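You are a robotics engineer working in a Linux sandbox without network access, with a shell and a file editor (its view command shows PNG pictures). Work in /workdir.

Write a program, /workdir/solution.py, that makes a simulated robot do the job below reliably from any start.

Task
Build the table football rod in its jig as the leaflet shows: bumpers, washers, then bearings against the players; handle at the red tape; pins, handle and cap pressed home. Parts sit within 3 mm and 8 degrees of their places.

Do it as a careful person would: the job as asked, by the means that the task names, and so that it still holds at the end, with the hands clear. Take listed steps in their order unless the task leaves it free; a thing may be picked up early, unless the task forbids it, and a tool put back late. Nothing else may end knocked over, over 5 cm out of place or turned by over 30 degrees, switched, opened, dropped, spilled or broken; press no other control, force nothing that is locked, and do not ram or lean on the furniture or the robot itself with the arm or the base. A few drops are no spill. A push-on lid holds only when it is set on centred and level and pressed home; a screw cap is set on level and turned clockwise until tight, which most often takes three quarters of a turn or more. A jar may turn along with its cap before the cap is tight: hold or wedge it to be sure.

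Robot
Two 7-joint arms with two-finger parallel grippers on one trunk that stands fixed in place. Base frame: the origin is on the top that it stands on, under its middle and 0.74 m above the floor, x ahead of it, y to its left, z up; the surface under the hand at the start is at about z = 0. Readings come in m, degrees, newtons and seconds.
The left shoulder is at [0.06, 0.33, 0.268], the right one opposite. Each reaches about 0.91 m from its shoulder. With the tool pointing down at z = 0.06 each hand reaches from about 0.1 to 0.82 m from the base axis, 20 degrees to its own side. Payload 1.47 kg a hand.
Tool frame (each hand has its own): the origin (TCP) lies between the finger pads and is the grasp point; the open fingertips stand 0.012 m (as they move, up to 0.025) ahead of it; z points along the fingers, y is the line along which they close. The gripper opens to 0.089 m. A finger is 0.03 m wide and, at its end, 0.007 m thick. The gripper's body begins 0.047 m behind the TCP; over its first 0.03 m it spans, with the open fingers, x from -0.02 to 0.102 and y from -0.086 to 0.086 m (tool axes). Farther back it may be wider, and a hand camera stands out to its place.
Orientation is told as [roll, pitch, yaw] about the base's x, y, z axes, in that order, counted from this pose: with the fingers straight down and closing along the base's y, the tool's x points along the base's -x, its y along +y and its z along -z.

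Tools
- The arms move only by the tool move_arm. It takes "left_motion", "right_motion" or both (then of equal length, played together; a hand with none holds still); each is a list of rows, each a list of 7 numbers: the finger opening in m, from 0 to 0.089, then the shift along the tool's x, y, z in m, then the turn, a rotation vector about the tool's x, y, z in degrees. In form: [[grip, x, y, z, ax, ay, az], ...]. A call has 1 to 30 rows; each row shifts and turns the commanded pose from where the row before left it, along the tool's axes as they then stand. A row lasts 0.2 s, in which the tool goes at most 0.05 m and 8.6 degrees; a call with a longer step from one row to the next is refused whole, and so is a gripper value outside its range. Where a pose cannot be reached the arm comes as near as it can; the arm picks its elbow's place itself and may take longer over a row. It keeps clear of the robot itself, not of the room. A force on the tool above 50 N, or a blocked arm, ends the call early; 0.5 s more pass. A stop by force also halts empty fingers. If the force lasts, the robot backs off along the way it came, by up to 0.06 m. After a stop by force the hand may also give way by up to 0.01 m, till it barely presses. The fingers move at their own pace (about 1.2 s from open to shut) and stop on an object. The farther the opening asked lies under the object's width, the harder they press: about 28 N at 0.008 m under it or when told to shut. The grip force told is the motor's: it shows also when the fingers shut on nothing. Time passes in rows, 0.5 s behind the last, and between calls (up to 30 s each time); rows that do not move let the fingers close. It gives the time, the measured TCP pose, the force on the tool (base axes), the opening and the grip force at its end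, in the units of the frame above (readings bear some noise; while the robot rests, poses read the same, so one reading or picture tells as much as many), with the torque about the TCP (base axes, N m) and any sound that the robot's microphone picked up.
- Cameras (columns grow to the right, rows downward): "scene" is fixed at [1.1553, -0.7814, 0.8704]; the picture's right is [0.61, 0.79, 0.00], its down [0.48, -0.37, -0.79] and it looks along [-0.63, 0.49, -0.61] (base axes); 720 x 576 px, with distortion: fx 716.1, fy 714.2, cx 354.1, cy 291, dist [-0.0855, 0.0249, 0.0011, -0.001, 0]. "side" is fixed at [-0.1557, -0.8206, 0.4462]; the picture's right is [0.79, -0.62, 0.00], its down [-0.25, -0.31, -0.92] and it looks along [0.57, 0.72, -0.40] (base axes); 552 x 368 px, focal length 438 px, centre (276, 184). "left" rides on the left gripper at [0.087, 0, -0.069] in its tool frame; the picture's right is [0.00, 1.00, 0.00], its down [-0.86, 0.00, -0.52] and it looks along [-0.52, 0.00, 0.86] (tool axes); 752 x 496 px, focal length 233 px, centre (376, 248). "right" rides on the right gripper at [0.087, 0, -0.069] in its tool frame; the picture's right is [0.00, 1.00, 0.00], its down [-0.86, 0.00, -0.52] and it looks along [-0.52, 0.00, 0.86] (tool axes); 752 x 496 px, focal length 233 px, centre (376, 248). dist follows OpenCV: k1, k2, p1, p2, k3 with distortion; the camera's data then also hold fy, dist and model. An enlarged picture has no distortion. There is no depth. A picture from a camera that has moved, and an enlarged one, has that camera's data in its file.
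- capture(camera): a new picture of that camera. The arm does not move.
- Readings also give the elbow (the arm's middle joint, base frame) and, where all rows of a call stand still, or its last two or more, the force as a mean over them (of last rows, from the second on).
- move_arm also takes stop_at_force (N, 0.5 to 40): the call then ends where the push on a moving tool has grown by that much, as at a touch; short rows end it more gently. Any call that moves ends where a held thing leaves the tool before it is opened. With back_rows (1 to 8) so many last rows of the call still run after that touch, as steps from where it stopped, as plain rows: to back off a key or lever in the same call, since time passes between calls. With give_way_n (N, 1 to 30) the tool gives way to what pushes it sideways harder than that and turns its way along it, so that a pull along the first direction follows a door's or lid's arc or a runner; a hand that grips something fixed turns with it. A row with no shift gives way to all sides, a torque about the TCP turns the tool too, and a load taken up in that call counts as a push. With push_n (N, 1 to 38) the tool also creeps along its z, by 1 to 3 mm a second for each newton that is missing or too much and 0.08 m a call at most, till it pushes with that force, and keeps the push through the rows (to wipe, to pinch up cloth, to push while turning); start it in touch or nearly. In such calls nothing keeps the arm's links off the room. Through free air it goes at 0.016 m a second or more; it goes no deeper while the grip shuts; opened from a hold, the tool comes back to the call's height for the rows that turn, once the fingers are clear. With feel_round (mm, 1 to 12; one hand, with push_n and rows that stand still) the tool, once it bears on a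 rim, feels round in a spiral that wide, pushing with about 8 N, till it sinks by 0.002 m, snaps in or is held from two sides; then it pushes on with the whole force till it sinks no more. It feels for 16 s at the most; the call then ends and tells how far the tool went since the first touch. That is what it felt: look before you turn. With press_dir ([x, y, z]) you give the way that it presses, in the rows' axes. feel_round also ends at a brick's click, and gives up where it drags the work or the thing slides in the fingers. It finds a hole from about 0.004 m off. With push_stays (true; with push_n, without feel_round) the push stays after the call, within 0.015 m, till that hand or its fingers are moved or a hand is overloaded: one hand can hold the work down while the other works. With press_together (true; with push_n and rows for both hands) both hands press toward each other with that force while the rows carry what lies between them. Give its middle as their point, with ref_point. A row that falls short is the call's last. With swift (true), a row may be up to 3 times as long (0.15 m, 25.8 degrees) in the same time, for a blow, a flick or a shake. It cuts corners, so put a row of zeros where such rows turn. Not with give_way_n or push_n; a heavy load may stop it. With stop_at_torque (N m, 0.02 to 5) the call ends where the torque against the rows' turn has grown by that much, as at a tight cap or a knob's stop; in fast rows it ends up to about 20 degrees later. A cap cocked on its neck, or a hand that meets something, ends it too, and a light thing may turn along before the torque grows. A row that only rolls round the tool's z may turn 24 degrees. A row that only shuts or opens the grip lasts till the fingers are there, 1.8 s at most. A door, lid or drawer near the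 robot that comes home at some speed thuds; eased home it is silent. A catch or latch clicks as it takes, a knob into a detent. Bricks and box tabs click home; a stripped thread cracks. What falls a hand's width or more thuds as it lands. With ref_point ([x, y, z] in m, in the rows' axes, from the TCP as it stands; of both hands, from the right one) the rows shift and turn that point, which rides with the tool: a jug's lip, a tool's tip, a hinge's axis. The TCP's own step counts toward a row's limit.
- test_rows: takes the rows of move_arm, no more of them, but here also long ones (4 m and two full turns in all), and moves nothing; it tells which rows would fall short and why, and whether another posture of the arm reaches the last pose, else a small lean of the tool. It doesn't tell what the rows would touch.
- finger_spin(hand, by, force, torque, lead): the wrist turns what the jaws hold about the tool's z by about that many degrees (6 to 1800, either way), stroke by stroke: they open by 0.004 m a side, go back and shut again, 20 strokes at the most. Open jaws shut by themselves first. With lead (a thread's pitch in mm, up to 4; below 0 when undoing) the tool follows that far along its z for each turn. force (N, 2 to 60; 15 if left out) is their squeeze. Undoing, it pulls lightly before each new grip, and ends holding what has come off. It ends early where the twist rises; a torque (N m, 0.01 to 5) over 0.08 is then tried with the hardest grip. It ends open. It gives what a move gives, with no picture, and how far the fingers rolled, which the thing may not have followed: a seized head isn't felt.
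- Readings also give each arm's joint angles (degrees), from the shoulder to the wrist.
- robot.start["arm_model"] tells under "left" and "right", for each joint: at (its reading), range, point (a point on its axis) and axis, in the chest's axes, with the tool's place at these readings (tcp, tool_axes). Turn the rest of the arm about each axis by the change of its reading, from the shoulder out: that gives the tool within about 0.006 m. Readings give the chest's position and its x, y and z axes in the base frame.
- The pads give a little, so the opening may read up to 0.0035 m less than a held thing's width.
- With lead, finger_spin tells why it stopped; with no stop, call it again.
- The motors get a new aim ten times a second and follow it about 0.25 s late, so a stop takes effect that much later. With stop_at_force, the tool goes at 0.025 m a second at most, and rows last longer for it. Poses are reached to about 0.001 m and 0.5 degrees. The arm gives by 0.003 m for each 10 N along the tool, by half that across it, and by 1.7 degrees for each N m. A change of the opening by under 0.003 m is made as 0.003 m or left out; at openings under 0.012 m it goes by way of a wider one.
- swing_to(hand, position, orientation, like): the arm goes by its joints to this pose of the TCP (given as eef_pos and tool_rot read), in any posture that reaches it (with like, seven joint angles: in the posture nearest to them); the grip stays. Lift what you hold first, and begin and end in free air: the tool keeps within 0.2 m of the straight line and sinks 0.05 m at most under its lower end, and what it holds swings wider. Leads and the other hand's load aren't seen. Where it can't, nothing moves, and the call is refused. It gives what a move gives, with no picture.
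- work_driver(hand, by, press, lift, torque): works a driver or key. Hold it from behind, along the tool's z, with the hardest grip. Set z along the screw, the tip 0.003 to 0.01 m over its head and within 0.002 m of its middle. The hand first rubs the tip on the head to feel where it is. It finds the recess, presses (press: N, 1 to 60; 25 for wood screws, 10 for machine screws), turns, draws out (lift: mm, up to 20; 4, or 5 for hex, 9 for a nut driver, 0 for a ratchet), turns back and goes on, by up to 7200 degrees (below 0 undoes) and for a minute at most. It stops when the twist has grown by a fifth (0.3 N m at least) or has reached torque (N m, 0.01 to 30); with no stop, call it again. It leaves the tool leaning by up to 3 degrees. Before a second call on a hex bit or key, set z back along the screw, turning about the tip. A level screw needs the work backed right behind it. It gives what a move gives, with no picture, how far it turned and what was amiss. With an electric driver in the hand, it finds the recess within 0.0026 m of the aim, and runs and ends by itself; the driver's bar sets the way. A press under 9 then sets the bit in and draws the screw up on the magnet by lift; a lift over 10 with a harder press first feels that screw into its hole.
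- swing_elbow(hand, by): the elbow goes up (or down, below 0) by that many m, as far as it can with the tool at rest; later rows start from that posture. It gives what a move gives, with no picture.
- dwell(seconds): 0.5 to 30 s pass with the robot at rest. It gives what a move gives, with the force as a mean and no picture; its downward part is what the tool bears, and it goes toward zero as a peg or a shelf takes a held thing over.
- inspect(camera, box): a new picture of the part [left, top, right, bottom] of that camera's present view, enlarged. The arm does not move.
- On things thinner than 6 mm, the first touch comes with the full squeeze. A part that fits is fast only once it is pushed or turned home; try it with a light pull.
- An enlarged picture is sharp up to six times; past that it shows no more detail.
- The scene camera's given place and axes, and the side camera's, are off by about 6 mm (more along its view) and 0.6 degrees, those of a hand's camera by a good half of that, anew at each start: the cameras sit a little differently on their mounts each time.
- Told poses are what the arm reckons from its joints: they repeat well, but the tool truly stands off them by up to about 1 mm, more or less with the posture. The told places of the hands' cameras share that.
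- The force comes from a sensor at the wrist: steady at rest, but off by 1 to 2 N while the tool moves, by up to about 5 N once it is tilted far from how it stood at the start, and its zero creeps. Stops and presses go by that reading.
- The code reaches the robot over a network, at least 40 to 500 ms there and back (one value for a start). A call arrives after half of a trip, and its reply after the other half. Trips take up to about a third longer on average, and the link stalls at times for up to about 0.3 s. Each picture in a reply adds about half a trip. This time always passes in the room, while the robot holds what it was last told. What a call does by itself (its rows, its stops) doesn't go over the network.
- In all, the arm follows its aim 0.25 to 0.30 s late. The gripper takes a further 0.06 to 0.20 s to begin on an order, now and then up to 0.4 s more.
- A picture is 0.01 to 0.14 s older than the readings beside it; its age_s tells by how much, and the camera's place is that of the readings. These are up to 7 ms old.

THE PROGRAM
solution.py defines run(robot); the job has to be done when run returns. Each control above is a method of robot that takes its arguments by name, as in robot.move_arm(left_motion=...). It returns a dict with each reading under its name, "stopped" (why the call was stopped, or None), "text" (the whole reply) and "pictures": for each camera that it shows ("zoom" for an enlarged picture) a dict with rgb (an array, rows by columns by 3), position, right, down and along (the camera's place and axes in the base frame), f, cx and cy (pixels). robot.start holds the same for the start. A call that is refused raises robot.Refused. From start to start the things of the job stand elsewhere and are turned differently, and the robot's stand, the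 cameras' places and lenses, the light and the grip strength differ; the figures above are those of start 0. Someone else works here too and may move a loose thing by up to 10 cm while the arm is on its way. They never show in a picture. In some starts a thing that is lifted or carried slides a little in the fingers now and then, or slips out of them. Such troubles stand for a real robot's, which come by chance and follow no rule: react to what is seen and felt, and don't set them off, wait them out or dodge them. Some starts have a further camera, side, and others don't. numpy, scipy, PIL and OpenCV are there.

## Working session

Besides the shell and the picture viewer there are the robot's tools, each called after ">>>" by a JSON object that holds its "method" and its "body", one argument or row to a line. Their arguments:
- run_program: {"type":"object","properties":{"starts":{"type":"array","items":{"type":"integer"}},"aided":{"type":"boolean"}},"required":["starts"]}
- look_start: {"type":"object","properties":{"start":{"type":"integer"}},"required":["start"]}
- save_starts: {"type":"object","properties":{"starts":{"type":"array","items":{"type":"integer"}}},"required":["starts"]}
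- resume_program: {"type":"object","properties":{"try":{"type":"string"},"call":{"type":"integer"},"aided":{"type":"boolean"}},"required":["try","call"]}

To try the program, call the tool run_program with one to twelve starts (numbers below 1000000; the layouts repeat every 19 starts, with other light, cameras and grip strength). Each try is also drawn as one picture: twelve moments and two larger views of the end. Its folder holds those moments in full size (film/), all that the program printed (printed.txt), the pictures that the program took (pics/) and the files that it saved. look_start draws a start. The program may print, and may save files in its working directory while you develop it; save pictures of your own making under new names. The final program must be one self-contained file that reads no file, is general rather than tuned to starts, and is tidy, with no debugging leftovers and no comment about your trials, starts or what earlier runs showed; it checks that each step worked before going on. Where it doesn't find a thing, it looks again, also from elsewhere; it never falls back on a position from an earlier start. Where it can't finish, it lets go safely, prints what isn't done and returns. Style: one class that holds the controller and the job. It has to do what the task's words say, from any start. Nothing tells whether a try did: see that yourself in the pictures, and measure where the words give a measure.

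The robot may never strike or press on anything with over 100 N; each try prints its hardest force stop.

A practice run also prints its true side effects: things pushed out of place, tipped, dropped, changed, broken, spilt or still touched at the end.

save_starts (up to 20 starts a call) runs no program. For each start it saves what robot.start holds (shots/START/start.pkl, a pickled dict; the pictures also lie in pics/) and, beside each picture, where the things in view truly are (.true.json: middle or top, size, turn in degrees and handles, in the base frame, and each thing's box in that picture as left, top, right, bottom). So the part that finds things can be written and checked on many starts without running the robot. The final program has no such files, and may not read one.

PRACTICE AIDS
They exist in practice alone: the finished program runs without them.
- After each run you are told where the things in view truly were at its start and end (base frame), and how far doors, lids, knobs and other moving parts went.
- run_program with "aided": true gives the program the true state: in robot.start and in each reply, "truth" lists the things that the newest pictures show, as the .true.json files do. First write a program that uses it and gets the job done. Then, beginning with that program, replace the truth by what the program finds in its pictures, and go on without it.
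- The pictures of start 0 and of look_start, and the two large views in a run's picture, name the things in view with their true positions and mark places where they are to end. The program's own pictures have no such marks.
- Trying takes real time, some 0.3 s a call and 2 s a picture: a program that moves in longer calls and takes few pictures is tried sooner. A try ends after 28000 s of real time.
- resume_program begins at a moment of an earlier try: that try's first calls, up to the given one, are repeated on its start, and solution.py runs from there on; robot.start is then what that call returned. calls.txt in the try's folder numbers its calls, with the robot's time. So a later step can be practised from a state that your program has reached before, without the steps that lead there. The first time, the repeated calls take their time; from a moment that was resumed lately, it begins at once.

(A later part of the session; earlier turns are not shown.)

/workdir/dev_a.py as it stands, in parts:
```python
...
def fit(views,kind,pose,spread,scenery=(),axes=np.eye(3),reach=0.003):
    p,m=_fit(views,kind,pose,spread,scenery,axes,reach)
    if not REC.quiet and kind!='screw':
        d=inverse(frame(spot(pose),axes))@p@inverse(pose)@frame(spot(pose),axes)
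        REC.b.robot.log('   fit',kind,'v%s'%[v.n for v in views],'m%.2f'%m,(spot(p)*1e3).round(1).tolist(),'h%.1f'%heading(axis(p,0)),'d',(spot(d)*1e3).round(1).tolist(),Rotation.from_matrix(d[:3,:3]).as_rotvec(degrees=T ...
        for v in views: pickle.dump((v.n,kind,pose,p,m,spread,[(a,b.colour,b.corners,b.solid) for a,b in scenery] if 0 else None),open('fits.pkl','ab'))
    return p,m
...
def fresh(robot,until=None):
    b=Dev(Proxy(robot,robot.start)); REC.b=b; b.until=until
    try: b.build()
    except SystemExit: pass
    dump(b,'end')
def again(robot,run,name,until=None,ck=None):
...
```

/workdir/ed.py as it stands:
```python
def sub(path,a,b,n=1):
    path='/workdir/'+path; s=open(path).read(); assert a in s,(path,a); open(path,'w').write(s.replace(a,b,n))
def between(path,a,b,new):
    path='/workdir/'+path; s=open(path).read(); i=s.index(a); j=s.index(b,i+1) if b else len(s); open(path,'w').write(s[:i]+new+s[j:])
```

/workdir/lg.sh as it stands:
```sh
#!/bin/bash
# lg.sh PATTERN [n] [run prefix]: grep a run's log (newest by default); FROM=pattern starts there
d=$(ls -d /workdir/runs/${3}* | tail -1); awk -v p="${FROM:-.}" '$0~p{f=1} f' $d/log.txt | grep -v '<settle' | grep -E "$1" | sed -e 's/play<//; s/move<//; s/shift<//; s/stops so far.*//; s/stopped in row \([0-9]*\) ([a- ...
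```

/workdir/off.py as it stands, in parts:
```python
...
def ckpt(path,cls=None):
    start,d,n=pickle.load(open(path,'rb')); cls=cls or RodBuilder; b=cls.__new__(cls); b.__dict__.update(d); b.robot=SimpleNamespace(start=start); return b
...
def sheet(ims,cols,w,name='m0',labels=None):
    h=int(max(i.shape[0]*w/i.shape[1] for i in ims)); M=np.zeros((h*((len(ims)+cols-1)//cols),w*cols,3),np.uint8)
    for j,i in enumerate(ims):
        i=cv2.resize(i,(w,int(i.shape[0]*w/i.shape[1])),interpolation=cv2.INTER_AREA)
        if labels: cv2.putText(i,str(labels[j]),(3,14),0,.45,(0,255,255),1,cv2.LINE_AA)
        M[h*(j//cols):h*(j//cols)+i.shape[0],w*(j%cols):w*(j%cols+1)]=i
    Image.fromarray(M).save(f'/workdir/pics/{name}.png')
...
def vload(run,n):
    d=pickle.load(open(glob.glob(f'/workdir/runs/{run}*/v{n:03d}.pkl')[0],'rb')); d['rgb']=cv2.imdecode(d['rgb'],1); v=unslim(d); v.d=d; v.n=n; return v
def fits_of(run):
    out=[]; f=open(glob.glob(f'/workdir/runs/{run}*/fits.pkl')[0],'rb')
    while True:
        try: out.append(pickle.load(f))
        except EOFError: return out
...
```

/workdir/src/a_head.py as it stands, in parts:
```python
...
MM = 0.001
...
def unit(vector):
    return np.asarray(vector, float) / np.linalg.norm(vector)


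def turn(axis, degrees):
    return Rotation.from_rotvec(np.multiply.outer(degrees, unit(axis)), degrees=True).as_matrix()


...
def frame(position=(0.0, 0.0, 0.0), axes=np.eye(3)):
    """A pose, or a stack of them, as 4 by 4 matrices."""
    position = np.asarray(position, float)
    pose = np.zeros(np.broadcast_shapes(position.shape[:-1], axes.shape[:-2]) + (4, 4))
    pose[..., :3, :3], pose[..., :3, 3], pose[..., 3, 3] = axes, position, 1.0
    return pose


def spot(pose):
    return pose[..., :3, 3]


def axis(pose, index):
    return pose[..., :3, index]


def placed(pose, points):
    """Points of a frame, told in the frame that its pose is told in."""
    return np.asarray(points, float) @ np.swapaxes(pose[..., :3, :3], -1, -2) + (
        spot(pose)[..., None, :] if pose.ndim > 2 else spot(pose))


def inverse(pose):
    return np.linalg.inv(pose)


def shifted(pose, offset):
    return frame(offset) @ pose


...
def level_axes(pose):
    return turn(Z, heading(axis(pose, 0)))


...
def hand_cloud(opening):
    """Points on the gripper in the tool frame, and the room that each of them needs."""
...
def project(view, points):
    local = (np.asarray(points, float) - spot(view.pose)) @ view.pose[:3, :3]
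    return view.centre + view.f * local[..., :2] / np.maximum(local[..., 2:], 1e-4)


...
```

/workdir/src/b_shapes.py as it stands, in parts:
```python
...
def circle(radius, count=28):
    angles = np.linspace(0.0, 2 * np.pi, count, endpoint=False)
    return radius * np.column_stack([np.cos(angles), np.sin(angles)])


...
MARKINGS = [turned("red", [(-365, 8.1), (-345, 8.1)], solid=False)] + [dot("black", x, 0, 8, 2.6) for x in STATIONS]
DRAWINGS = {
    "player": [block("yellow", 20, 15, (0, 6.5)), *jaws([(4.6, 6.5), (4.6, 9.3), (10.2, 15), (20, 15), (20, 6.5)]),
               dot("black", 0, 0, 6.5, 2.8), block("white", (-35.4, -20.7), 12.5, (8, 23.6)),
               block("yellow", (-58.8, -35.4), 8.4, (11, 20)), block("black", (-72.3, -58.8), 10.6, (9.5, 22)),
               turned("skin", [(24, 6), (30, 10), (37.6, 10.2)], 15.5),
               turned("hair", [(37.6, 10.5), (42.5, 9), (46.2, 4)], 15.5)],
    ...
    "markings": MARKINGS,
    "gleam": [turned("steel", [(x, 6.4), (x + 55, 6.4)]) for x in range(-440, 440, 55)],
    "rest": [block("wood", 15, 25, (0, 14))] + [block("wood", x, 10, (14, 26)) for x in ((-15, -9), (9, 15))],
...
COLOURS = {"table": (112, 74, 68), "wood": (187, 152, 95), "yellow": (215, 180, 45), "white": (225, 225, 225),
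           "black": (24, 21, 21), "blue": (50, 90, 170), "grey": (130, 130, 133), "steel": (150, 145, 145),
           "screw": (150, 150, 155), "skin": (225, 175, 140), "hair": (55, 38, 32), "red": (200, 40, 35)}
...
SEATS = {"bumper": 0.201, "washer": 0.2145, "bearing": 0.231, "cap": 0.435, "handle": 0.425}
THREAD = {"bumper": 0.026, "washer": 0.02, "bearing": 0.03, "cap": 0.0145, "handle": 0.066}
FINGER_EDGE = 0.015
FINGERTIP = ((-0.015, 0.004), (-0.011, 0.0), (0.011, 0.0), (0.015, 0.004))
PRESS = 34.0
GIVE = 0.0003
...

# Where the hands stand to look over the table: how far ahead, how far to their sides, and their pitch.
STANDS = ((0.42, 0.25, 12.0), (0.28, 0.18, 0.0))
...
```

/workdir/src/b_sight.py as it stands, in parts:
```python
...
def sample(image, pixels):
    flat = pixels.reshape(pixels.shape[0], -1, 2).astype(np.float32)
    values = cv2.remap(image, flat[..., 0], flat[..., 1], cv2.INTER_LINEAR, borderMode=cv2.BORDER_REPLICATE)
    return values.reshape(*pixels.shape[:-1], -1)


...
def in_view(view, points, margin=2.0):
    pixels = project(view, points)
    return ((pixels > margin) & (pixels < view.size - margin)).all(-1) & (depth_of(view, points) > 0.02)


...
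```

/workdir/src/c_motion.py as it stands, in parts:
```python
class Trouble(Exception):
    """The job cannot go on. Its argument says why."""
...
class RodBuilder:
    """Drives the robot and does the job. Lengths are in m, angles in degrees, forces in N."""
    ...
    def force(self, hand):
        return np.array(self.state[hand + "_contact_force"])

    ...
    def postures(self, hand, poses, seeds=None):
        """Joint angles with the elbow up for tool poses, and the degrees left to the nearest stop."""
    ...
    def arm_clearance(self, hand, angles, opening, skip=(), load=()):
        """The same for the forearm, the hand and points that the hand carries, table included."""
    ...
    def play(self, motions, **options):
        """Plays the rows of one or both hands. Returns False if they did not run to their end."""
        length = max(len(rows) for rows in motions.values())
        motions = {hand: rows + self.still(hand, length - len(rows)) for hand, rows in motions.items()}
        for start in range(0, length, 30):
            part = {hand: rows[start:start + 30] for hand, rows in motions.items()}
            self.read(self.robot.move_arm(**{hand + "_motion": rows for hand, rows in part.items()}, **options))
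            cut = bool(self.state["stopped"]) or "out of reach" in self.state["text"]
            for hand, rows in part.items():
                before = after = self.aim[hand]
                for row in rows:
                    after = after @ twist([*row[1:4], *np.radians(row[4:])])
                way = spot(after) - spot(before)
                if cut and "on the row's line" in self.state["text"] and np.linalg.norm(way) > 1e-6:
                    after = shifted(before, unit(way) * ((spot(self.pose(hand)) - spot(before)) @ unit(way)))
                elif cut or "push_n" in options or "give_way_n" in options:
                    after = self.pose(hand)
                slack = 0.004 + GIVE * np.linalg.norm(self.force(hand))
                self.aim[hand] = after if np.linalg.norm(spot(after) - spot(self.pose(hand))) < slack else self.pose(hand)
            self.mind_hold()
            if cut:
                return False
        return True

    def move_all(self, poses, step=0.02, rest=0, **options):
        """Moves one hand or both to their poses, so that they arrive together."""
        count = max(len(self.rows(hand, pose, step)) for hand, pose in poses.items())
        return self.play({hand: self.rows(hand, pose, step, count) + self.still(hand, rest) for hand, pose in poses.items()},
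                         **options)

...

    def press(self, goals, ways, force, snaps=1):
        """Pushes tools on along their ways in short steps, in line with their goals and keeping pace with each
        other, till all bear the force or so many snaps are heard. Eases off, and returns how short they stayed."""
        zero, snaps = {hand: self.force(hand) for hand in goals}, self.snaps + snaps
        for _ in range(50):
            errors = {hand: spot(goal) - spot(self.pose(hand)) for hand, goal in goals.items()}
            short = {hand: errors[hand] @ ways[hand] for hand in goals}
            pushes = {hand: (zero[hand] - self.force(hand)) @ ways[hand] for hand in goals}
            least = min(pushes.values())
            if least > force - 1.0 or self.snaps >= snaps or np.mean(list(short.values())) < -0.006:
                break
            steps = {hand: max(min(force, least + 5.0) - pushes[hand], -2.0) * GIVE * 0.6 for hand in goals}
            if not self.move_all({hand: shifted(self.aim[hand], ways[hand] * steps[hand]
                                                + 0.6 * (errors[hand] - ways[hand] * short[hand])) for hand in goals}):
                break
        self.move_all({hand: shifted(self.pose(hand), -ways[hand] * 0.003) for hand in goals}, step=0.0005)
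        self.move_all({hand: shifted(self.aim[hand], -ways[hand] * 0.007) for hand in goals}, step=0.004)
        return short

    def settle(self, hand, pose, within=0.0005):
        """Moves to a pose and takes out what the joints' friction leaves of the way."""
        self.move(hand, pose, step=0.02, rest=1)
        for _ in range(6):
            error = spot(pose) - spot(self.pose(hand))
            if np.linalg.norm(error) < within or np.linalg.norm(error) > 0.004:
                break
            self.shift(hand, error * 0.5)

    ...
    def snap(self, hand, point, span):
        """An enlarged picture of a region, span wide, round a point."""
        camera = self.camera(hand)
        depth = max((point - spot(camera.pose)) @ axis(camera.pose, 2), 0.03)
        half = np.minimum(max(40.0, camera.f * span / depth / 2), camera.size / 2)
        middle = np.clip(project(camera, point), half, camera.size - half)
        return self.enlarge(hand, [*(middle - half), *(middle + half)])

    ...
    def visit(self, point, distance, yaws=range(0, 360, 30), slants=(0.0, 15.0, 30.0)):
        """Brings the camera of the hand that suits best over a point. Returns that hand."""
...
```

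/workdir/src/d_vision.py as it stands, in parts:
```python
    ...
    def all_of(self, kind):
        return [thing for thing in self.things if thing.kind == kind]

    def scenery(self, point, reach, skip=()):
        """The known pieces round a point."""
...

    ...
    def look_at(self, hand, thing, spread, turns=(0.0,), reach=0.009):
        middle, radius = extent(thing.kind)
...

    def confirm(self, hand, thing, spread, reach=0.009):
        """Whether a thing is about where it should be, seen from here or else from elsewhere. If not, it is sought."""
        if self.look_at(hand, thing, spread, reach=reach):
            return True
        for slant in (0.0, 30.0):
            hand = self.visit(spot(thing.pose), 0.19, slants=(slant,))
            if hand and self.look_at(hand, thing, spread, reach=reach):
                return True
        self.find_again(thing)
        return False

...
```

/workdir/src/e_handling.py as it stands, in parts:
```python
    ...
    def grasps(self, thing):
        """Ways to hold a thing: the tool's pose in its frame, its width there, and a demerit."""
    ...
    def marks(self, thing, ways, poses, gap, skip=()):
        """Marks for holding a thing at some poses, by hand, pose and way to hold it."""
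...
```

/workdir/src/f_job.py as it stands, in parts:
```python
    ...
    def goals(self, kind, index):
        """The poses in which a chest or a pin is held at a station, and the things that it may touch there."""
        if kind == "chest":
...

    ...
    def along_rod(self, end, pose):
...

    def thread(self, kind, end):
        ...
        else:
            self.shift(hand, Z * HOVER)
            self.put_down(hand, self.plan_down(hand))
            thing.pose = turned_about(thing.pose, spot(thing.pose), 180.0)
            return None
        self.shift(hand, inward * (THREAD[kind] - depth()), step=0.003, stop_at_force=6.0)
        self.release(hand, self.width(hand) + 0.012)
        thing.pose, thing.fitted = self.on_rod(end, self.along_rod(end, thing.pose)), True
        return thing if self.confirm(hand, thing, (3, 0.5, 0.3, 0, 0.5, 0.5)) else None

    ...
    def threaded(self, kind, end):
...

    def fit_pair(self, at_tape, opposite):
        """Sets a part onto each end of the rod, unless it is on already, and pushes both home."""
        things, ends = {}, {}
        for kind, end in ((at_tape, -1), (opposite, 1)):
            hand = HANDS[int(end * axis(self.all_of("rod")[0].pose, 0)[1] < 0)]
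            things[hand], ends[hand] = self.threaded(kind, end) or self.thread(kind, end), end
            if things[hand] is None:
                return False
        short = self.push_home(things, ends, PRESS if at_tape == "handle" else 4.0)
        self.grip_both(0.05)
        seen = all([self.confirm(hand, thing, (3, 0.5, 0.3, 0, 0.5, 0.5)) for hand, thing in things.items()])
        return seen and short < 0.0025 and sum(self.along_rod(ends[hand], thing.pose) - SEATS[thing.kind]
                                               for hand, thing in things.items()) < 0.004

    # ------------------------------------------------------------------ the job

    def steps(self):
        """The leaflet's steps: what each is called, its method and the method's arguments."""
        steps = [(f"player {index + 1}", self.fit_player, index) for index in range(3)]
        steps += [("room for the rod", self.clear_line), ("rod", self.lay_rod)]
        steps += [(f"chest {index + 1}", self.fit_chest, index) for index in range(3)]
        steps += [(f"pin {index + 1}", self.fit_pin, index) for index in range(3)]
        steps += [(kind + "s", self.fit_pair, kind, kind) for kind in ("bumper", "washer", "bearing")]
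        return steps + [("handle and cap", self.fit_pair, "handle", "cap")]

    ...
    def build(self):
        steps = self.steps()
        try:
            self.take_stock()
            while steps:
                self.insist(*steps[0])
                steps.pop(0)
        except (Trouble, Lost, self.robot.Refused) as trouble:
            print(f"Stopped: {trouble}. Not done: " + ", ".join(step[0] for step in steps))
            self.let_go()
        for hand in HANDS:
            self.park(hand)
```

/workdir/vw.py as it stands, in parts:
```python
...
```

```bash
cd /workdir && ./lg.sh 'thread <6|fit (gleam|bumper|washer|bearing|cap|handle)' 200 | tail -n +17 | sed 's/move_all<//' | cut -c1-120 | grep -v 'v\[.*m0\.[0-3]' | awk '!seen[$2 $3]++' | head -60; python3 -c "
from off import *
b=ckpt('runs/049_start0/end.pkl'); print(b.bias, spot(b.all_of('rod')[0].pose))"
```

```text
   fit bumper v[72] m0.86 [308.4,357.1,46.0] h-89.7 d [-1.6,0.3,0] [0,-0.1,0]
   fit bumper v[73] m0.77 [310.7,-271.3,46.1] h90.3 d [-0.7,0.1,0.1] [0,0,0]
   fit bumper v[74] m0.65 [309.2,132.4,46.0] h-89.7 d [-1.1,0.2,0] [0,0,0]
   fit washer v[75] m0.75 [404.7,-317.6,20.5] h-89.7 d [0,0.1,0] [0,0.0,0.1]
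   fit washer v[76] m0.75 [311.8,-515.8,96.6] h90.2 d [-0.4,0,-0.1] [0,-0.1,0]
   fit washer v[77] m0.86 [310.6,-491.9,46.0] h90.2 d [0.2,0.6,0] [0,-0.1,0]
   fit washer v[78] m0.77 [472.7,-317.8,20.5] h-89.9 d [0.2,0.5,0] [0,0.0,0.5]
   fit washer v[79] m0.90 [140.1,0.3,65.2] h120.2 d [-0.6,-0.1,-0.7] [0,0,0]
   fit washer v[80] m0.90 [139.7,0.6,14.5] h120.3 d [0.6,0,0] [0,0.0,0.3]
   fit washer v[81] m0.57 [308.1,377.0,95.7] h-90.0 d [0.8,0,0.4] [0,0.4,0]
   fit gleam v[81] m0.67 [309.8,-69.6,46.0] h90.2 d [0,0.1,0] [0,0,0.0]
   fit washer v[82] m0.78 [308.7,353.4,46.0] h-89.8 d [-0.8,0.4,0] [0,-0.1,0]
   fit washer v[83] m0.81 [309.8,-285.1,46.1] h90.2 d [-1.0,0.8,0.1] [0,-0.1,0]
   fit washer v[84] m0.82 [309.5,145.5,46.0] h-89.8 d [-0.6,0.4,0] [0,0,0]
   fit bearing v[85] m0.81 [472.7,-366.2,25.6] h89.9 d [-1.1,-0.3,0] [0,0.0,-0.1]
   fit bearing v[86] m0.93 [310.9,-528.0,95.3] h90.3 d [0.2,0.1,0.4] [0,-0.2,0]
   fit gleam v[86] m0.57 [309.7,-69.6,46.0] h90.1 d [0,0.1,0] [0,0,-0.1]
   fit bearing v[87] m0.89 [310.7,-494.7,45.9] h90.1 d [-0.7,-0.1,-0.1] [0,0,0]
   fit bearing v[88] m0.87 [404.4,-366.2,25.6] h-90.2 d [1.2,0,0] [0,0.0,-0.1]
   fit bearing v[89] m0.80 [308.0,387.9,95.5] h-89.8 d [0.4,0.3,0.2] [0,-0.1,-0.1]
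   fit gleam v[89] m0.78 [309.8,-69.6,46.0] h90.0 d [0,0,0] [0,0,-0.2]
   fit bearing v[90] m0.91 [310.0,353.3,45.8] h-90.0 d [1.4,0,-0.2] [0,-0.1,0.1]
   fit bearing v[91] m0.89 [310.3,-301.0,46.0] h90.0 d [-0.3,-0.7,0] [0,0.1,0]
   fit bearing v[92] m0.86 [309.4,162.4,45.9] h-90.1 d [-1.1,-0.5,-0.1] [0,0.1,0]
   fit handle v[93] m0.77 [404.5,-461.7,20.8] h89.9 d [-4.5,-0.2,0] [0,0.0,-0.2]
   fit handle v[94] m0.59 [309.2,-568.5,95.4] h90.0 d [-0.2,0,0.8] [0,-0.2,-0.1]
   fit gleam v[94] m0.75 [309.9,-69.6,46.0] h90.1 d [0,-0.1,0] [0,0,0.2]
   fit handle v[95] m0.78 [310.9,-497.5,45.9] h90.1 d [0.7,0.1,-0.1] [0,-0.1,0]
   fit cap v[96] m0.69 [472.5,-438.7,17.1] h-89.8 d [0.6,0.4,0] [0,0.0,0.4]
   fit cap v[97] m0.54 [139.7,-0.1,60.5] h-90.2 d [-0.3,0,0.7] [0,0.2,0]
   fit cap v[98] m0.78 [140.0,-0.4,11.1] h-90.5 d [0.4,0,0] [0,0.0,-0.5]
   fit cap v[99] m0.72 [308.7,385.1,95.7] h-89.9 d [-0.1,-0.2,0] [0,-0.2,0]
   fit gleam v[99] m0.81 [309.8,-69.6,46.0] h90.2 d [0,0.1,0] [0,0.0,0.1]
   fit cap v[100] m0.81 [308.5,364.9,46.0] h-89.7 d [1.4,0.6,0] [0,0,0.0]
   fit handle v[101] m0.74 [310.6,-495.1,46.0] h90.2 d [1.6,1.1,0] [0,0.0,-0.1]
   fit cap v[102] m0.72 [308.9,365.3,46.0] h-89.7 d [0,1.0,0] [0,0,0.0]
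{'left': array([0.    , 0.0002, 0.0001]), 'right': array([-0.    , -0.0002,  0.0001])} [ 0.3098 -0.0696  0.046 ]
```

```bash
cd /workdir && python3 vw.py 049 66r 66l 71r 86l c2 w480
```

```text
(no output)
```

View /workdir/pics/m0.png

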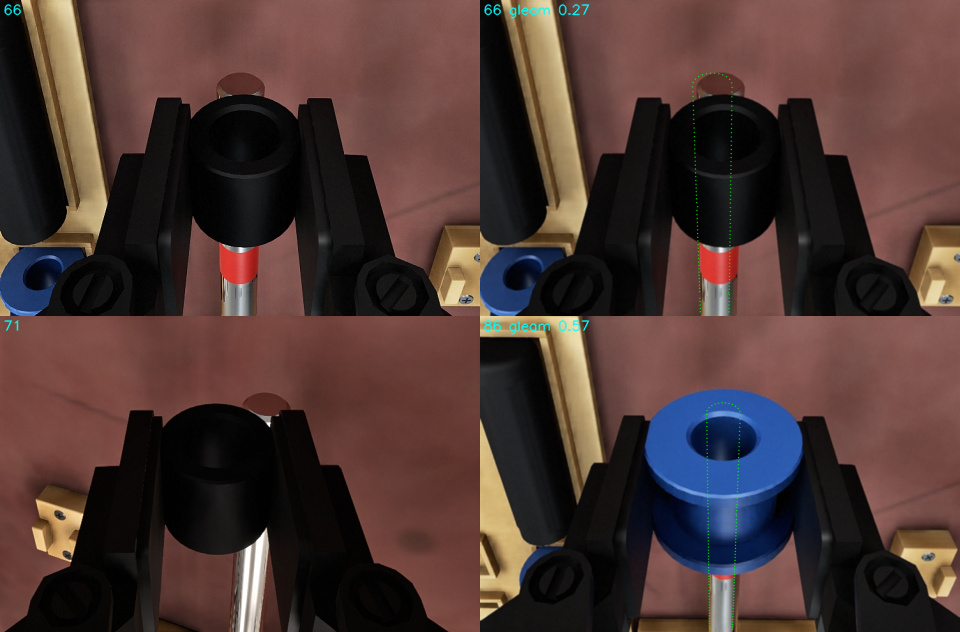

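```bash
cd /workdir && cat > t9.py <<'EOF'
from off import *
import itertools
def profile(v,rod,xs):
    off=np.arange(-14,14.1,.25)*MM
    out=[]
    for x in xs:
        c=placed(rod,X*x); d=unit(np.cross(axis(rod,0),c-spot(v.pose)))
        p=c+off[:,None]*d
        if in_view(v,p).all(): out.append(sample(v.d['rgb'].astype(np.float32),project(v,p)[None])[0])
    return np.array(out)
b=ckpt('runs/049_start0/end.pkl'); rod=b.all_of('rod')[0].pose
ims=[]
for n,e in ((66,-1),(67,-1),(71,1),(72,1),(73,-1),(74,1),(77,-1),(81,1),(86,-1),(89,1),(94,-1),(99,1)):
    v=vload('049',n); P=profile(v,rod,e*np.arange(.45,.2,-.002)); im=cv2.resize(np.clip(P,0,255).astype(np.uint8),(113,260)); ims.append(im)
sheet(ims,12,90,labels=[66,67,71,72,73,74,77,81,86,89,94,99])
EOF
python3 t9.py
```

```text
(no output)
```

View /workdir/pics/m0.png

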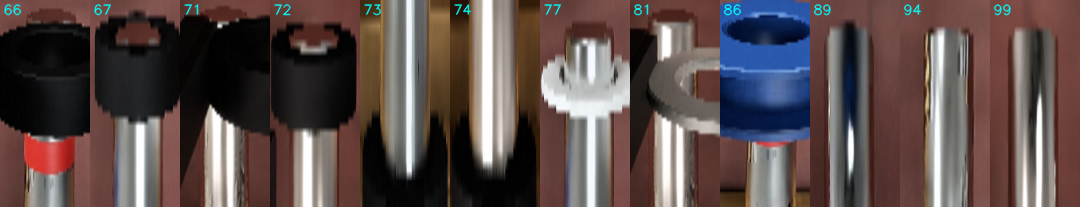

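```bash
cd /workdir && python3 - <<'EOF'
from ed import *
sub('src/b_shapes.py','''for x in range(-440, 440, 55)],''','''for x in range(-440, 440, 55)] + MARKINGS[:1],''')
sub('src/c_motion.py','slack = 0.004 + GIVE * np.linalg.norm(self.force(hand))','slack = 0.004 + 3 * GIVE * np.linalg.norm(self.force(hand))')
sub('src/c_motion.py','* GIVE * 0.6 for','* GIVE * 0.75 for')
EOF
cat > t9.py <<'EOF'
from off import *
F=fits_of('049')
for n,kind,pose,p,m,spread,_ in F:
    if kind!='gleam': continue
    v=vload('049',n); b=ckpt('runs/049_start0/end.pkl')
    for t,(nm,k,ps) in zip(b.things,v.d['things']): t.pose=ps
    h=v.d['hand']; nm,g=v.d['held'][h]; th=[t for t in b.things if t.name==nm][0]; rod=b.all_of('rod')[0]
    sc=b.scenery(spot(rod.pose),.5,[rod,th])+[(v.d['tool']@inverse(g),q) for q in DRAWINGS[th.kind]]
    e=np.sign(spot(v.pose)[1]); out=[]
    for dh in (0,-.3,.3):
        q,mm=fit([v],'gleam',pose@frame(axes=turn(Z,dh)),(0,.5,0,0,0,.25),sc,level_axes(pose),.004); out.append((round(placed(q,X*e*.44)[0]*1e3,1),round(mm,2)))
    print(n,th.kind,'prior',round(placed(pose,X*e*.44)[0]*1e3,1),'old',round(placed(p,X*e*.44)[0]*1e3,1),round(m,2),'new',out)
EOF
python3 t9.py 2>&1 | sed 's/np.float64//g'
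```

```text
66 bumper prior 309.3 old 312.4 0.27 new [((310.0), 0.58), ((309.9), 0.59), ((310.1), 0.58)]
71 bumper prior 307.3 old 308.0 0.69 new [((308.0), 0.65), ((308.0), 0.65), ((307.9), 0.65)]
76 washer prior 311.8 old 311.2 0.3 new [((311.0), 0.54), ((311.0), 0.55), ((311.1), 0.54)]
81 washer prior 308.7 old 308.2 0.67 new [((308.2), 0.66), ((308.3), 0.65), ((308.2), 0.66)]
86 bearing prior 311.4 old 310.7 0.57 new [((310.7), 0.54), ((310.4), 0.44), ((310.9), 0.55)]
89 bearing prior 308.8 old 310.0 0.78 new [((310.0), 0.78), ((310.0), 0.79), ((310.0), 0.78)]
94 handle prior 309.6 old 311.0 0.75 new [((311.0), 0.75), ((311.0), 0.75), ((311.0), 0.75)]
99 cap prior 308.8 old 307.9 0.81 new [((307.9), 0.81), ((307.9), 0.81), ((307.9), 0.81)]
```

```bash
cd /workdir && python3 - <<'EOF'
from ed import *
between('src/c_motion.py','    def press(','    def settle(','''    def press(self, goals, ways, force, snaps=1):
        """Pushes tools on along their ways in short steps, in line with their goals and keeping pace with each
        other, till all bear the force or so many snaps are heard. Eases off, and returns how short they stayed."""
        zero, snaps = {hand: self.force(hand) for hand in goals}, self.snaps + snaps
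        for _ in range(50):
            errors = {hand: spot(goal) - spot(self.pose(hand)) for hand, goal in goals.items()}
            short = {hand: errors[hand] @ ways[hand] for hand in goals}
            felt = {hand: self.force(hand) - zero[hand] for hand in goals}
            least = min(-felt[hand] @ ways[hand] for hand in goals)
            if least > force - 1.0 or self.snaps >= snaps or np.mean(list(short.values())) < -0.006:
                break
            steps = {hand: 0.75 * GIVE * (ways[hand] * min(force + 1.0, least + 5.0) + felt[hand])
                     + 0.5 * (errors[hand] - ways[hand] * short[hand]) for hand in goals}
            if not self.move_all({hand: shifted(self.aim[hand], steps[hand]) for hand in goals}):
                break
        self.move_all({hand: shifted(self.pose(hand), -ways[hand] * 0.003) for hand in goals}, step=0.0005)
        self.move_all({hand: shifted(self.aim[hand], -ways[hand] * 0.007) for hand in goals}, step=0.004)
        return short

''')
between('src/b_shapes.py','PECKS = ','# Where the hands stand','''PECKS = ((0, 0), (0, 1.3), (0, -1.3), (-1.3, 0), (1.3, 0), (0, 2.6), (0, -2.6), (-1.3, 1.3), (-1.3, -1.3), (1.3, 1.3),
         (1.3, -1.3), (-2.6, 0), (2.6, 0))

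''')
between('src/f_job.py','        seen = all([self.confirm','    # ------------------------------------------------------------------ the job','''        return all([self.confirm(hand, thing, ON_ROD) for hand, thing in things.items()]) and short < 0.0025

    def check_bearings(self):
        """Whether the bearings have stayed against the players. If not, they and the ends are pushed home again."""
        gap = 0.0
        for end in (-1, 1):
            bearing = self.threaded("bearing", end)
            if bearing is None or not self.confirm(self.visit(spot(bearing.pose), 0.17), bearing, ON_ROD):
                raise Trouble("a bearing has come off the rod")
            gap += self.along_rod(end, bearing.pose) - SEATS["bearing"]
        if gap > 0.003:
            self.fit_pair("bearing", "bearing")
            self.fit_pair("handle", "cap")
        return gap <= 0.003

''')
sub('src/f_job.py','self.confirm(hand, thing, (3, 0.5, 0.3, 0, 0.5, 0.5))','self.confirm(hand, thing, ON_ROD)')
sub('src/f_job.py','''("handle and cap", self.fit_pair, "handle", "cap")]''','''("handle and cap", self.fit_pair, "handle", "cap"), ("last look", self.check_bearings)]''')
sub('src/b_shapes.py','FINGER_EDGE = ','ON_ROD = (3, 0.5, 0.3, 0, 0.5, 0.5)\nFINGER_EDGE = ')
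sub('src/f_job.py','''                steps.pop(0)
''','''                steps.pop(0)
            if self.snaps < PUSH_FITS:
                print(f"All parts are on their seats and pressed, but {self.snaps} of {PUSH_FITS} push fits were heard to snap.")
''')
sub('src/b_shapes.py','PRESS = 34.0','PRESS, PUSH_FITS = 34.0, 5')
sub('src/d_vision.py','        if self.look_at(hand, thing, spread, reach=reach):\n            return True\n        for slant','        if hand and self.look_at(hand, thing, spread, reach=reach):\n            return True\n        for slant')
EOF
cat > src/z_run.py <<'EOF'


def run(robot):
    RodBuilder(robot).build()
EOF
cat > dev_r.py <<'EOF'
def run(robot): fresh(robot)
EOF
./build.sh dev.py dev_a.py dev_r.py
```

```text
(no output)
```

>>> {"method": "run_program", "body": {
  "starts": [201,202,204,213]
}}

```text
start 201: the program ran to its end; ended at 1866 s after 1223 calls; force stops 0; side effects: none; picture: runs/050_start201/film.png
truly, at the start (base frame, m): football player middle [0.422, 0.166, 0.014], turned -74.0 degrees; player chest middle [0.546, 0.219, 0.007], turned -90.0 degrees; football player middle [0.259, 0.271, 0.013], turned 28.0 degrees; player chest middle [0.455, 0.08, 0.007], turned 128.0 degrees; football player middle [0.443, 0.28, 0.013], turned -86.0 degrees; player chest middle [0.456, -0.097, 0.007], turned -18.0 degrees; player rod middle [0.188, -0.07, 0.022], turned 90.0 degrees; rod bumper middle [0.405, -0.27, 0.019], turned 90.0 degrees; rod bumper middle [0.473, -0.27, 0.019], turned 90.0 degrees; rod washer middle [0.405, -0.318, 0.021], turned 90.0 degrees; rod washer middle [0.473, -0.318, 0.021], turned 90.0 degrees; rod bearing middle [0.405, -0.366, 0.025], turned -126.0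 degrees; rod bearing middle [0.473, -0.366, 0.025], turned -126.0 degrees; end cap middle [0.473, -0.439, 0.017], turned -90.0 degrees; push pin middle [0.224, -0.177, 0.004], turned -62.0 degrees; push pin middle [0.231, 0.152, 0.004], turned 22.0 degrees
truly, at the end (base frame, m): football player middle [0.296, -0.241, 0.043], turned -90.0 degrees; player chest middle [0.31, -0.071, 0.053], turned 90.0 degrees; football player middle [0.296, -0.071, 0.043], turned -90.0 degrees; player chest middle [0.31, -0.24, 0.053], turned -90.0 degrees; football player middle [0.295, 0.099, 0.043], turned -90.0 degrees; player chest middle [0.31, 0.099, 0.053], turned 90.0 degrees; player rod middle [0.31, -0.071, 0.045], turned 0.0 degrees; rod bumper middle [0.31, -0.272, 0.045], turned 0.0 degrees; rod bumper middle [0.309, 0.13, 0.045], turned -180.0 degrees; rod washer middle [0.31, -0.285, 0.045], turned 0.0 degrees; rod washer middle [0.309, 0.144, 0.045], turned 0.0 degrees; rod bearing middle [0.309, 0.16, 0.045], turned 0.0 degrees; rod bearing middle [0.31, -0.302, 0.045], turned 0.0 degrees; end cap middle [0.308, 0.364, 0.045], turned -180.0 degrees; push pin middle [0.309, 0.099, 0.051], turned 30.0 degrees; push pin middle [0.31, -0.241, 0.052], turned 45.0 degrees
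All parts are on their seats and pressed, but 4 of 5 push fits were heard to snap.

start 202: the program ran to its end; ended at 1733 s after 1187 calls; force stops 0; side effects: none; picture: runs/050_start202/film.png
truly, at the start (base frame, m): football player middle [0.422, 0.16, 0.013], turned 173.0 degrees; player chest middle [0.46, -0.181, 0.007], turned 125.0 degrees; football player middle [0.418, 0.281, 0.013], turned -96.0 degrees; player chest middle [0.285, 0.299, 0.007], turned 18.0 degrees; football player middle [0.397, 0.374, 0.013], turned -117.0 degrees; player chest middle [0.407, 0.006, 0.007], turned 131.0 degrees; player rod middle [0.188, -0.07, 0.022], turned 90.0 degrees; rod bumper middle [0.405, -0.27, 0.019], turned 90.0 degrees; rod bumper middle [0.473, -0.27, 0.019], turned 90.0 degrees; rod washer middle [0.405, -0.318, 0.021], turned 90.0 degrees; rod washer middle [0.473, -0.318, 0.021], turned 90.0 degrees; rod bearing middle [0.405, -0.366, 0.025], turned -126.0 degrees; rod bearing middle [0.473, -0.366, 0.025], turned -126.0 degrees; end cap middle [0.473, -0.439, 0.017], turned -90.0 degrees; push pin middle [0.447, -0.064, 0.004], turned -18.0 degrees; push pin middle [0.575, -0.355, 0.004], turned 82.0 degrees
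truly, at the end (base frame, m): football player middle [0.297, -0.241, 0.043], turned -90.0 degrees; player chest middle [0.31, -0.071, 0.053], turned 90.0 degrees; football player middle [0.296, -0.071, 0.043], turned -90.0 degrees; player chest middle [0.309, 0.099, 0.053], turned -90.0 degrees; football player middle [0.295, 0.099, 0.043], turned -90.0 degrees; player chest middle [0.311, -0.24, 0.053], turned -90.0 degrees; player rod middle [0.31, -0.071, 0.045], turned 0.0 degrees; rod bumper middle [0.31, -0.273, 0.045], turned 0.0 degrees; rod bumper middle [0.309, 0.13, 0.045], turned -180.0 degrees; rod washer middle [0.31, -0.286, 0.045], turned 0.0 degrees; rod washer middle [0.309, 0.144, 0.045], turned -180.0 degrees; rod bearing middle [0.309, 0.16, 0.045], turned 0.0 degrees; rod bearing middle [0.311, -0.303, 0.045], turned 0.0 degrees; end cap middle [0.308, 0.364, 0.045], turned -180.0 degrees; push pin middle [0.311, -0.241, 0.051], turned 46.0 degrees; push pin middle [0.31, -0.071, 0.052], turned 125.0 degrees
room for the rod again
pin 1 again
All parts are on their seats and pressed, but 4 of 5 push fits were heard to snap.

start 204: the program ran to its end; ended at 1809 s after 1458 calls; force stops 0; side effects: none; picture: runs/050_start204/film.png
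truly, at the start (base frame, m): football player middle [0.408, 0.083, 0.013], turned -100.0 degrees; player chest middle [0.27, 0.126, 0.007], turned -168.0 degrees; football player middle [0.444, 0.195, 0.013], turned -71.0 degrees; player chest middle [0.46, -0.299, 0.007], turned 8.0 degrees; football player middle [0.278, 0.213, 0.013], turned -85.0 degrees; player chest middle [0.521, 0.107, 0.007], turned 121.0 degrees; player rod middle [0.188, -0.17, 0.022], turned 90.0 degrees; rod bumper middle [0.405, -0.37, 0.019], turned 90.0 degrees; rod bumper middle [0.473, -0.37, 0.019], turned 90.0 degrees; rod washer middle [0.405, -0.418, 0.021], turned 90.0 degrees; rod washer middle [0.473, -0.418, 0.021], turned 90.0 degrees; rod bearing middle [0.405, -0.466, 0.025], turned -126.0 degrees; rod bearing middle [0.473, -0.466, 0.025], turned -126.0 degrees; end cap middle [0.473, -0.539, 0.017], turned -90.0 degrees; push pin middle [0.229, 0.054, 0.004], turned -174.0 degrees; push pin middle [0.14, -0.44, 0.004], turned 93.0 degrees
truly, at the end (base frame, m): football player middle [0.296, -0.17, 0.043], turned -90.0 degrees; player chest middle [0.309, -0.001, 0.053], turned 90.0 degrees; football player middle [0.296, -0.339, 0.043], turned -90.0 degrees; player chest middle [0.31, -0.339, 0.053], turned 90.0 degrees; football player middle [0.296, 0.0, 0.043], turned -90.0 degrees; player chest middle [0.31, -0.17, 0.053], turned -90.0 degrees; player rod middle [0.31, -0.17, 0.045], turned -180.0 degrees; rod bumper middle [0.31, -0.37, 0.045], turned -179.0 degrees; rod bumper middle [0.31, 0.031, 0.045], turned 180.0 degrees; rod washer middle [0.31, -0.384, 0.045], turned -179.0 degrees; rod washer middle [0.362, 0.15, 0.003], turned -88.0 degrees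; rod bearing middle [0.405, -0.466, 0.025], turned -126.0 degrees; rod bearing middle [0.473, -0.466, 0.025], turned -126.0 degrees; end cap middle [0.473, -0.539, 0.017], turned -90.0 degrees; push pin middle [0.309, 0.0, 0.052], turned -68.0 degrees; push pin middle [0.31, -0.17, 0.051], turned 28.0 degrees
room for the rod again
rod again
chest 3 LOST
bumpers again
washers again
Stopped: a washer could not be taken. Not done: washers, bearings, handle and cap, last look

start 213: the program ran to its end; ended at 250 s after 143 calls; force stops 0; side effects: none; picture: runs/050_start213/film.png
truly, at the start (base frame, m): football player middle [0.363, 0.27, 0.013], turned -116.0 degrees; player chest middle [0.447, 0.073, 0.007], turned -115.0 degrees; football player middle [0.459, 0.374, 0.013], turned -70.0 degrees; player chest middle [0.253, 0.273, 0.007], turned -142.0 degrees; football player middle [0.294, 0.487, 0.013], turned -109.0 degrees; player chest middle [0.304, -0.214, 0.007], turned -50.0 degrees; player rod middle [0.188, 0.03, 0.022], turned 90.0 degrees; rod bumper middle [0.405, -0.17, 0.019], turned 90.0 degrees; rod bumper middle [0.473, -0.17, 0.019], turned 90.0 degrees; rod washer middle [0.405, -0.218, 0.021], turned 90.0 degrees; rod washer middle [0.473, -0.218, 0.021], turned 90.0 degrees; rod bearing middle [0.405, -0.266, 0.025], turned -126.0 degrees; rod bearing middle [0.473, -0.266, 0.025], turned -126.0 degrees; end cap middle [0.473, -0.339, 0.017], turned -90.0 degrees; push pin middle [0.081, -0.058, 0.004], turned 29.0 degrees; push pin middle [0.323, -0.271, 0.004], turned 115.0 degrees
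truly, at the end (base frame, m): football player middle [0.363, 0.27, 0.013], turned -116.0 degrees; player chest middle [0.447, 0.073, 0.007], turned -115.0 degrees; football player middle [0.296, -0.14, 0.043], turned -90.0 degrees; player chest middle [0.253, 0.273, 0.007], turned -142.0 degrees; football player middle [0.296, 0.031, 0.043], turned -91.0 degrees; player chest middle [0.304, -0.214, 0.007], turned -50.0 degrees; player rod middle [0.188, 0.03, 0.022], turned 90.0 degrees; rod bumper middle [0.405, -0.17, 0.019], turned 90.0 degrees; rod bumper middle [0.473, -0.17, 0.019], turned 90.0 degrees; rod washer middle [0.405, -0.218, 0.021], turned 90.0 degrees; rod washer middle [0.473, -0.218, 0.021], turned 90.0 degrees; rod bearing middle [0.405, -0.266, 0.025], turned -126.0 degrees; rod bearing middle [0.473, -0.266, 0.025], turned -126.0 degrees; end cap middle [0.473, -0.339, 0.017], turned -90.0 degrees; push pin middle [0.081, -0.058, 0.004], turned 29.0 degrees; push pin middle [0.323, -0.271, 0.004], turned 115.0 degrees
Stopped: a player could not be taken. Not done: player 3, room for the rod, rod, chest 1, chest 2, chest 3, pin 1, pin 2, pin 3, bumpers, washers, bearings, handle and cap, last look
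```

```bash
cd /workdir; ./lg.sh 'PLAN|STEP|DETECT player|STOP|fit player' 22 050_start213; echo; ./lg.sh 'STEP|heard|DETECT' 70 050_start204 | grep -v 'True snaps' | tail -n +16 | cut -c1-150
```

```text
  PLAN player 1 left direct 0.93 w40 dem0.00
  PLAN player 2 left direct 0.95 w40 dem0.00
  PLAN player 3 left via [451. 287.   0.] -0.03 w40 dem0.10
   fit player v[21] m0.78 [472.0,379.1,0] h19.8 d [0.1,0.3,0] [0,0.0,0]
   fit player v[21] m0.78 [472.0,379.1,0] h19.8 d [0.1,0.3,0] [0,0.0,0]
   fit player v[22] m0.74 [309.9,-140.1,80.8] h-0.2 d [-0.2,-0.1,-0.4] [0,0,0.1]
   fit player v[22] m0.74 [310.2,-140.1,81.1] h-0.2 d [0.1,-0.1,0.8] [0,0.1,0.1]
95 159s move_all<feel_down <3.0N> L p[310.0,-140.9,57.1] r[0,0.1,180.0] F[-0.2,0.6,0.6] w40.0/21  STOP r8
   fit player v[23] m0.71 [309.7,-140.7,30.1] h-0.2 d [-0.1,-0.3,0.1] [0,-0.2,-0.2]
   fit player v[23] m0.71 [309.7,-140.7,30.1] h-0.2 d [-0.1,-0.3,0.1] [0,-0.2,-0.2]
STEP player 1 True snaps 0
  PLAN player 1 left direct 0.93 w40 dem0.00
  PLAN player 3 left via [451. 327.   0.] -0.03 w40 dem0.10
   fit player v[24] m0.74 [307.2,482.6,0] h-18.7 d [0.4,1.1,0] [0,0.0,-0.1]
   fit player v[24] m0.74 [307.2,482.6,0] h-18.6 d [0.4,-0.4,0] [0,0.0,-0.1]
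   fit player v[25] m0.68 [309.4,29.5,80.3] h0.2 d [0.7,0.1,-0.1] [0,0.0,0.1]
   fit player v[25] m0.68 [309.2,29.5,80.5] h0.2 d [0.9,0.1,-0.3] [0,0.2,0.1]
131 212s move_all<feel_down <3.0N> L p[311.4,29.8,61.8] r[0.1,-0.1,0.3] F[-0.3,0.3,-0.2] w40.0/21  STOP r5
   fit player v[26] m0.63 [309.2,30.6,30.0] h-0.5 d [-0.6,0.9,0] [-0.2,0,-0.5]
   fit player v[26] m0.63 [309.2,30.6,30.0] h-0.5 d [-0.6,-0.5,0] [-0.1,0,-0.5]
STEP player 2 True snaps 0
  PLAN player 3 left via [451. 327.   0.] -0.03 w40 dem0.10

  DETECT player [([373,193,0],10)]
STEP room for the rod False snaps 0
STEP rod False snaps 0
STEP chest 3 LOST
  DETECT chest [([144,-3,0],9)]
625 802s move_all<press<press_pin<fit_pin  R p[309.6,-341.0,93.9] r[0.1,0.3,-179.8] F[-0.5,0.3,9.2] w0.0/16   heard: snap
733 942s move_all<press<press_pin<fit_pin  R p[309.2,-169.8,93.4] r[-0.2,0,135.0] F[-1.5,0.8,8.4] w0.0/16   heard: snap
828 1057s move_all<press<press_pin<fit_pin  L p[309.5,-0.5,94.6] r[-0.3,-0.4,-0.2] F[-1.0,0.3,9.2] w0.0/16   heard: snap
STEP bumpers False snaps 3
  DETECT washer [([661,-441,14],69)]
STEP washers False snaps 3
  DETECT washer [([664,-444,14],69)]
  DETECT washer [([668,-448,14],69)]
  DETECT washer [([657,-445,14],67)]
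  DETECT washer [([665,-449,14],68)]
  DETECT washer [([668,-454,14],68)]
  DETECT washer [([668,-456,14],67)]
  DETECT washer [([667,-457,14],67)]
  DETECT washer [([663,-456,14],67)]
```

```bash
cd /workdir && cat > top.py <<'EOF'
from off import *
def topview(b,tools=(),box=(0,.72,-.66,.66),k=900):
    im=np.full((int((box[1]-box[0])*k),int((box[3]-box[2])*k),3),(112,74,68),np.uint8)
    px=lambda p:np.stack([(box[3]-p[:,1])*k,(box[1]-p[:,0])*k],1)
    P=sorted(b.walls+[(t.pose,q) for t in b.things for q in DRAWINGS[t.kind]],key=lambda a:placed(a[0],a[1].corners)[:,2].max())
    for pose,q in P:
        h=cv2.convexHull((px(placed(pose,q.corners))*16).astype(np.int32)); cv2.fillConvexPoly(im,h,COLOURS[q.colour],cv2.LINE_AA,4); cv2.polylines(im,[h],True,(60,60,60),1,cv2.LINE_AA,4)
    for t,w in tools:
        for p in px(placed(t,hand_cloud(w)[0][hand_cloud(w)[1]==0])): cv2.circle(im,tuple(p.astype(int)),1,(0,255,0))
    return im
EOF
cat > t9.py <<'EOF'
from top import *
b=ckpt('runs/050_start213/end.pkl'); t=[x for x in b.all_of('player') if not x.fitted][0]
ways=b.grasps(t); m=b.marks(t,ways,[t.pose],.005); print(m.round(2))
tools=np.array([t.pose@w.pose for w in ways]); a,s=b.postures('left',tools); print(s.round(), (b.arm_clearance('left',a,.045,(t,))*1e3).round(1))
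v=vload('050_start213',21)
sheet([topview(b,[(tools[0],.045)],(.2,.55,.1,.5),1600)],1,640)
EOF
python3 t9.py
```

```text
[[[-0.61 -0.64 -0.03 -0.66 -0.19 -0.61 -0.71 -0.64 -0.76 -0.66]]

 [[-0.61 -0.64 -0.71 -0.76 -0.76 -0.61 -0.71 -0.64 -0.76 -0.76]]]
[ 9. 14.  4.  7.  1. 22. 36. 14. 50.  7.] [-4.6 -4.8 -5.3 -4.9 -5.7 -4.6 -5.3 -4.8 -5.7 -4.9]
```

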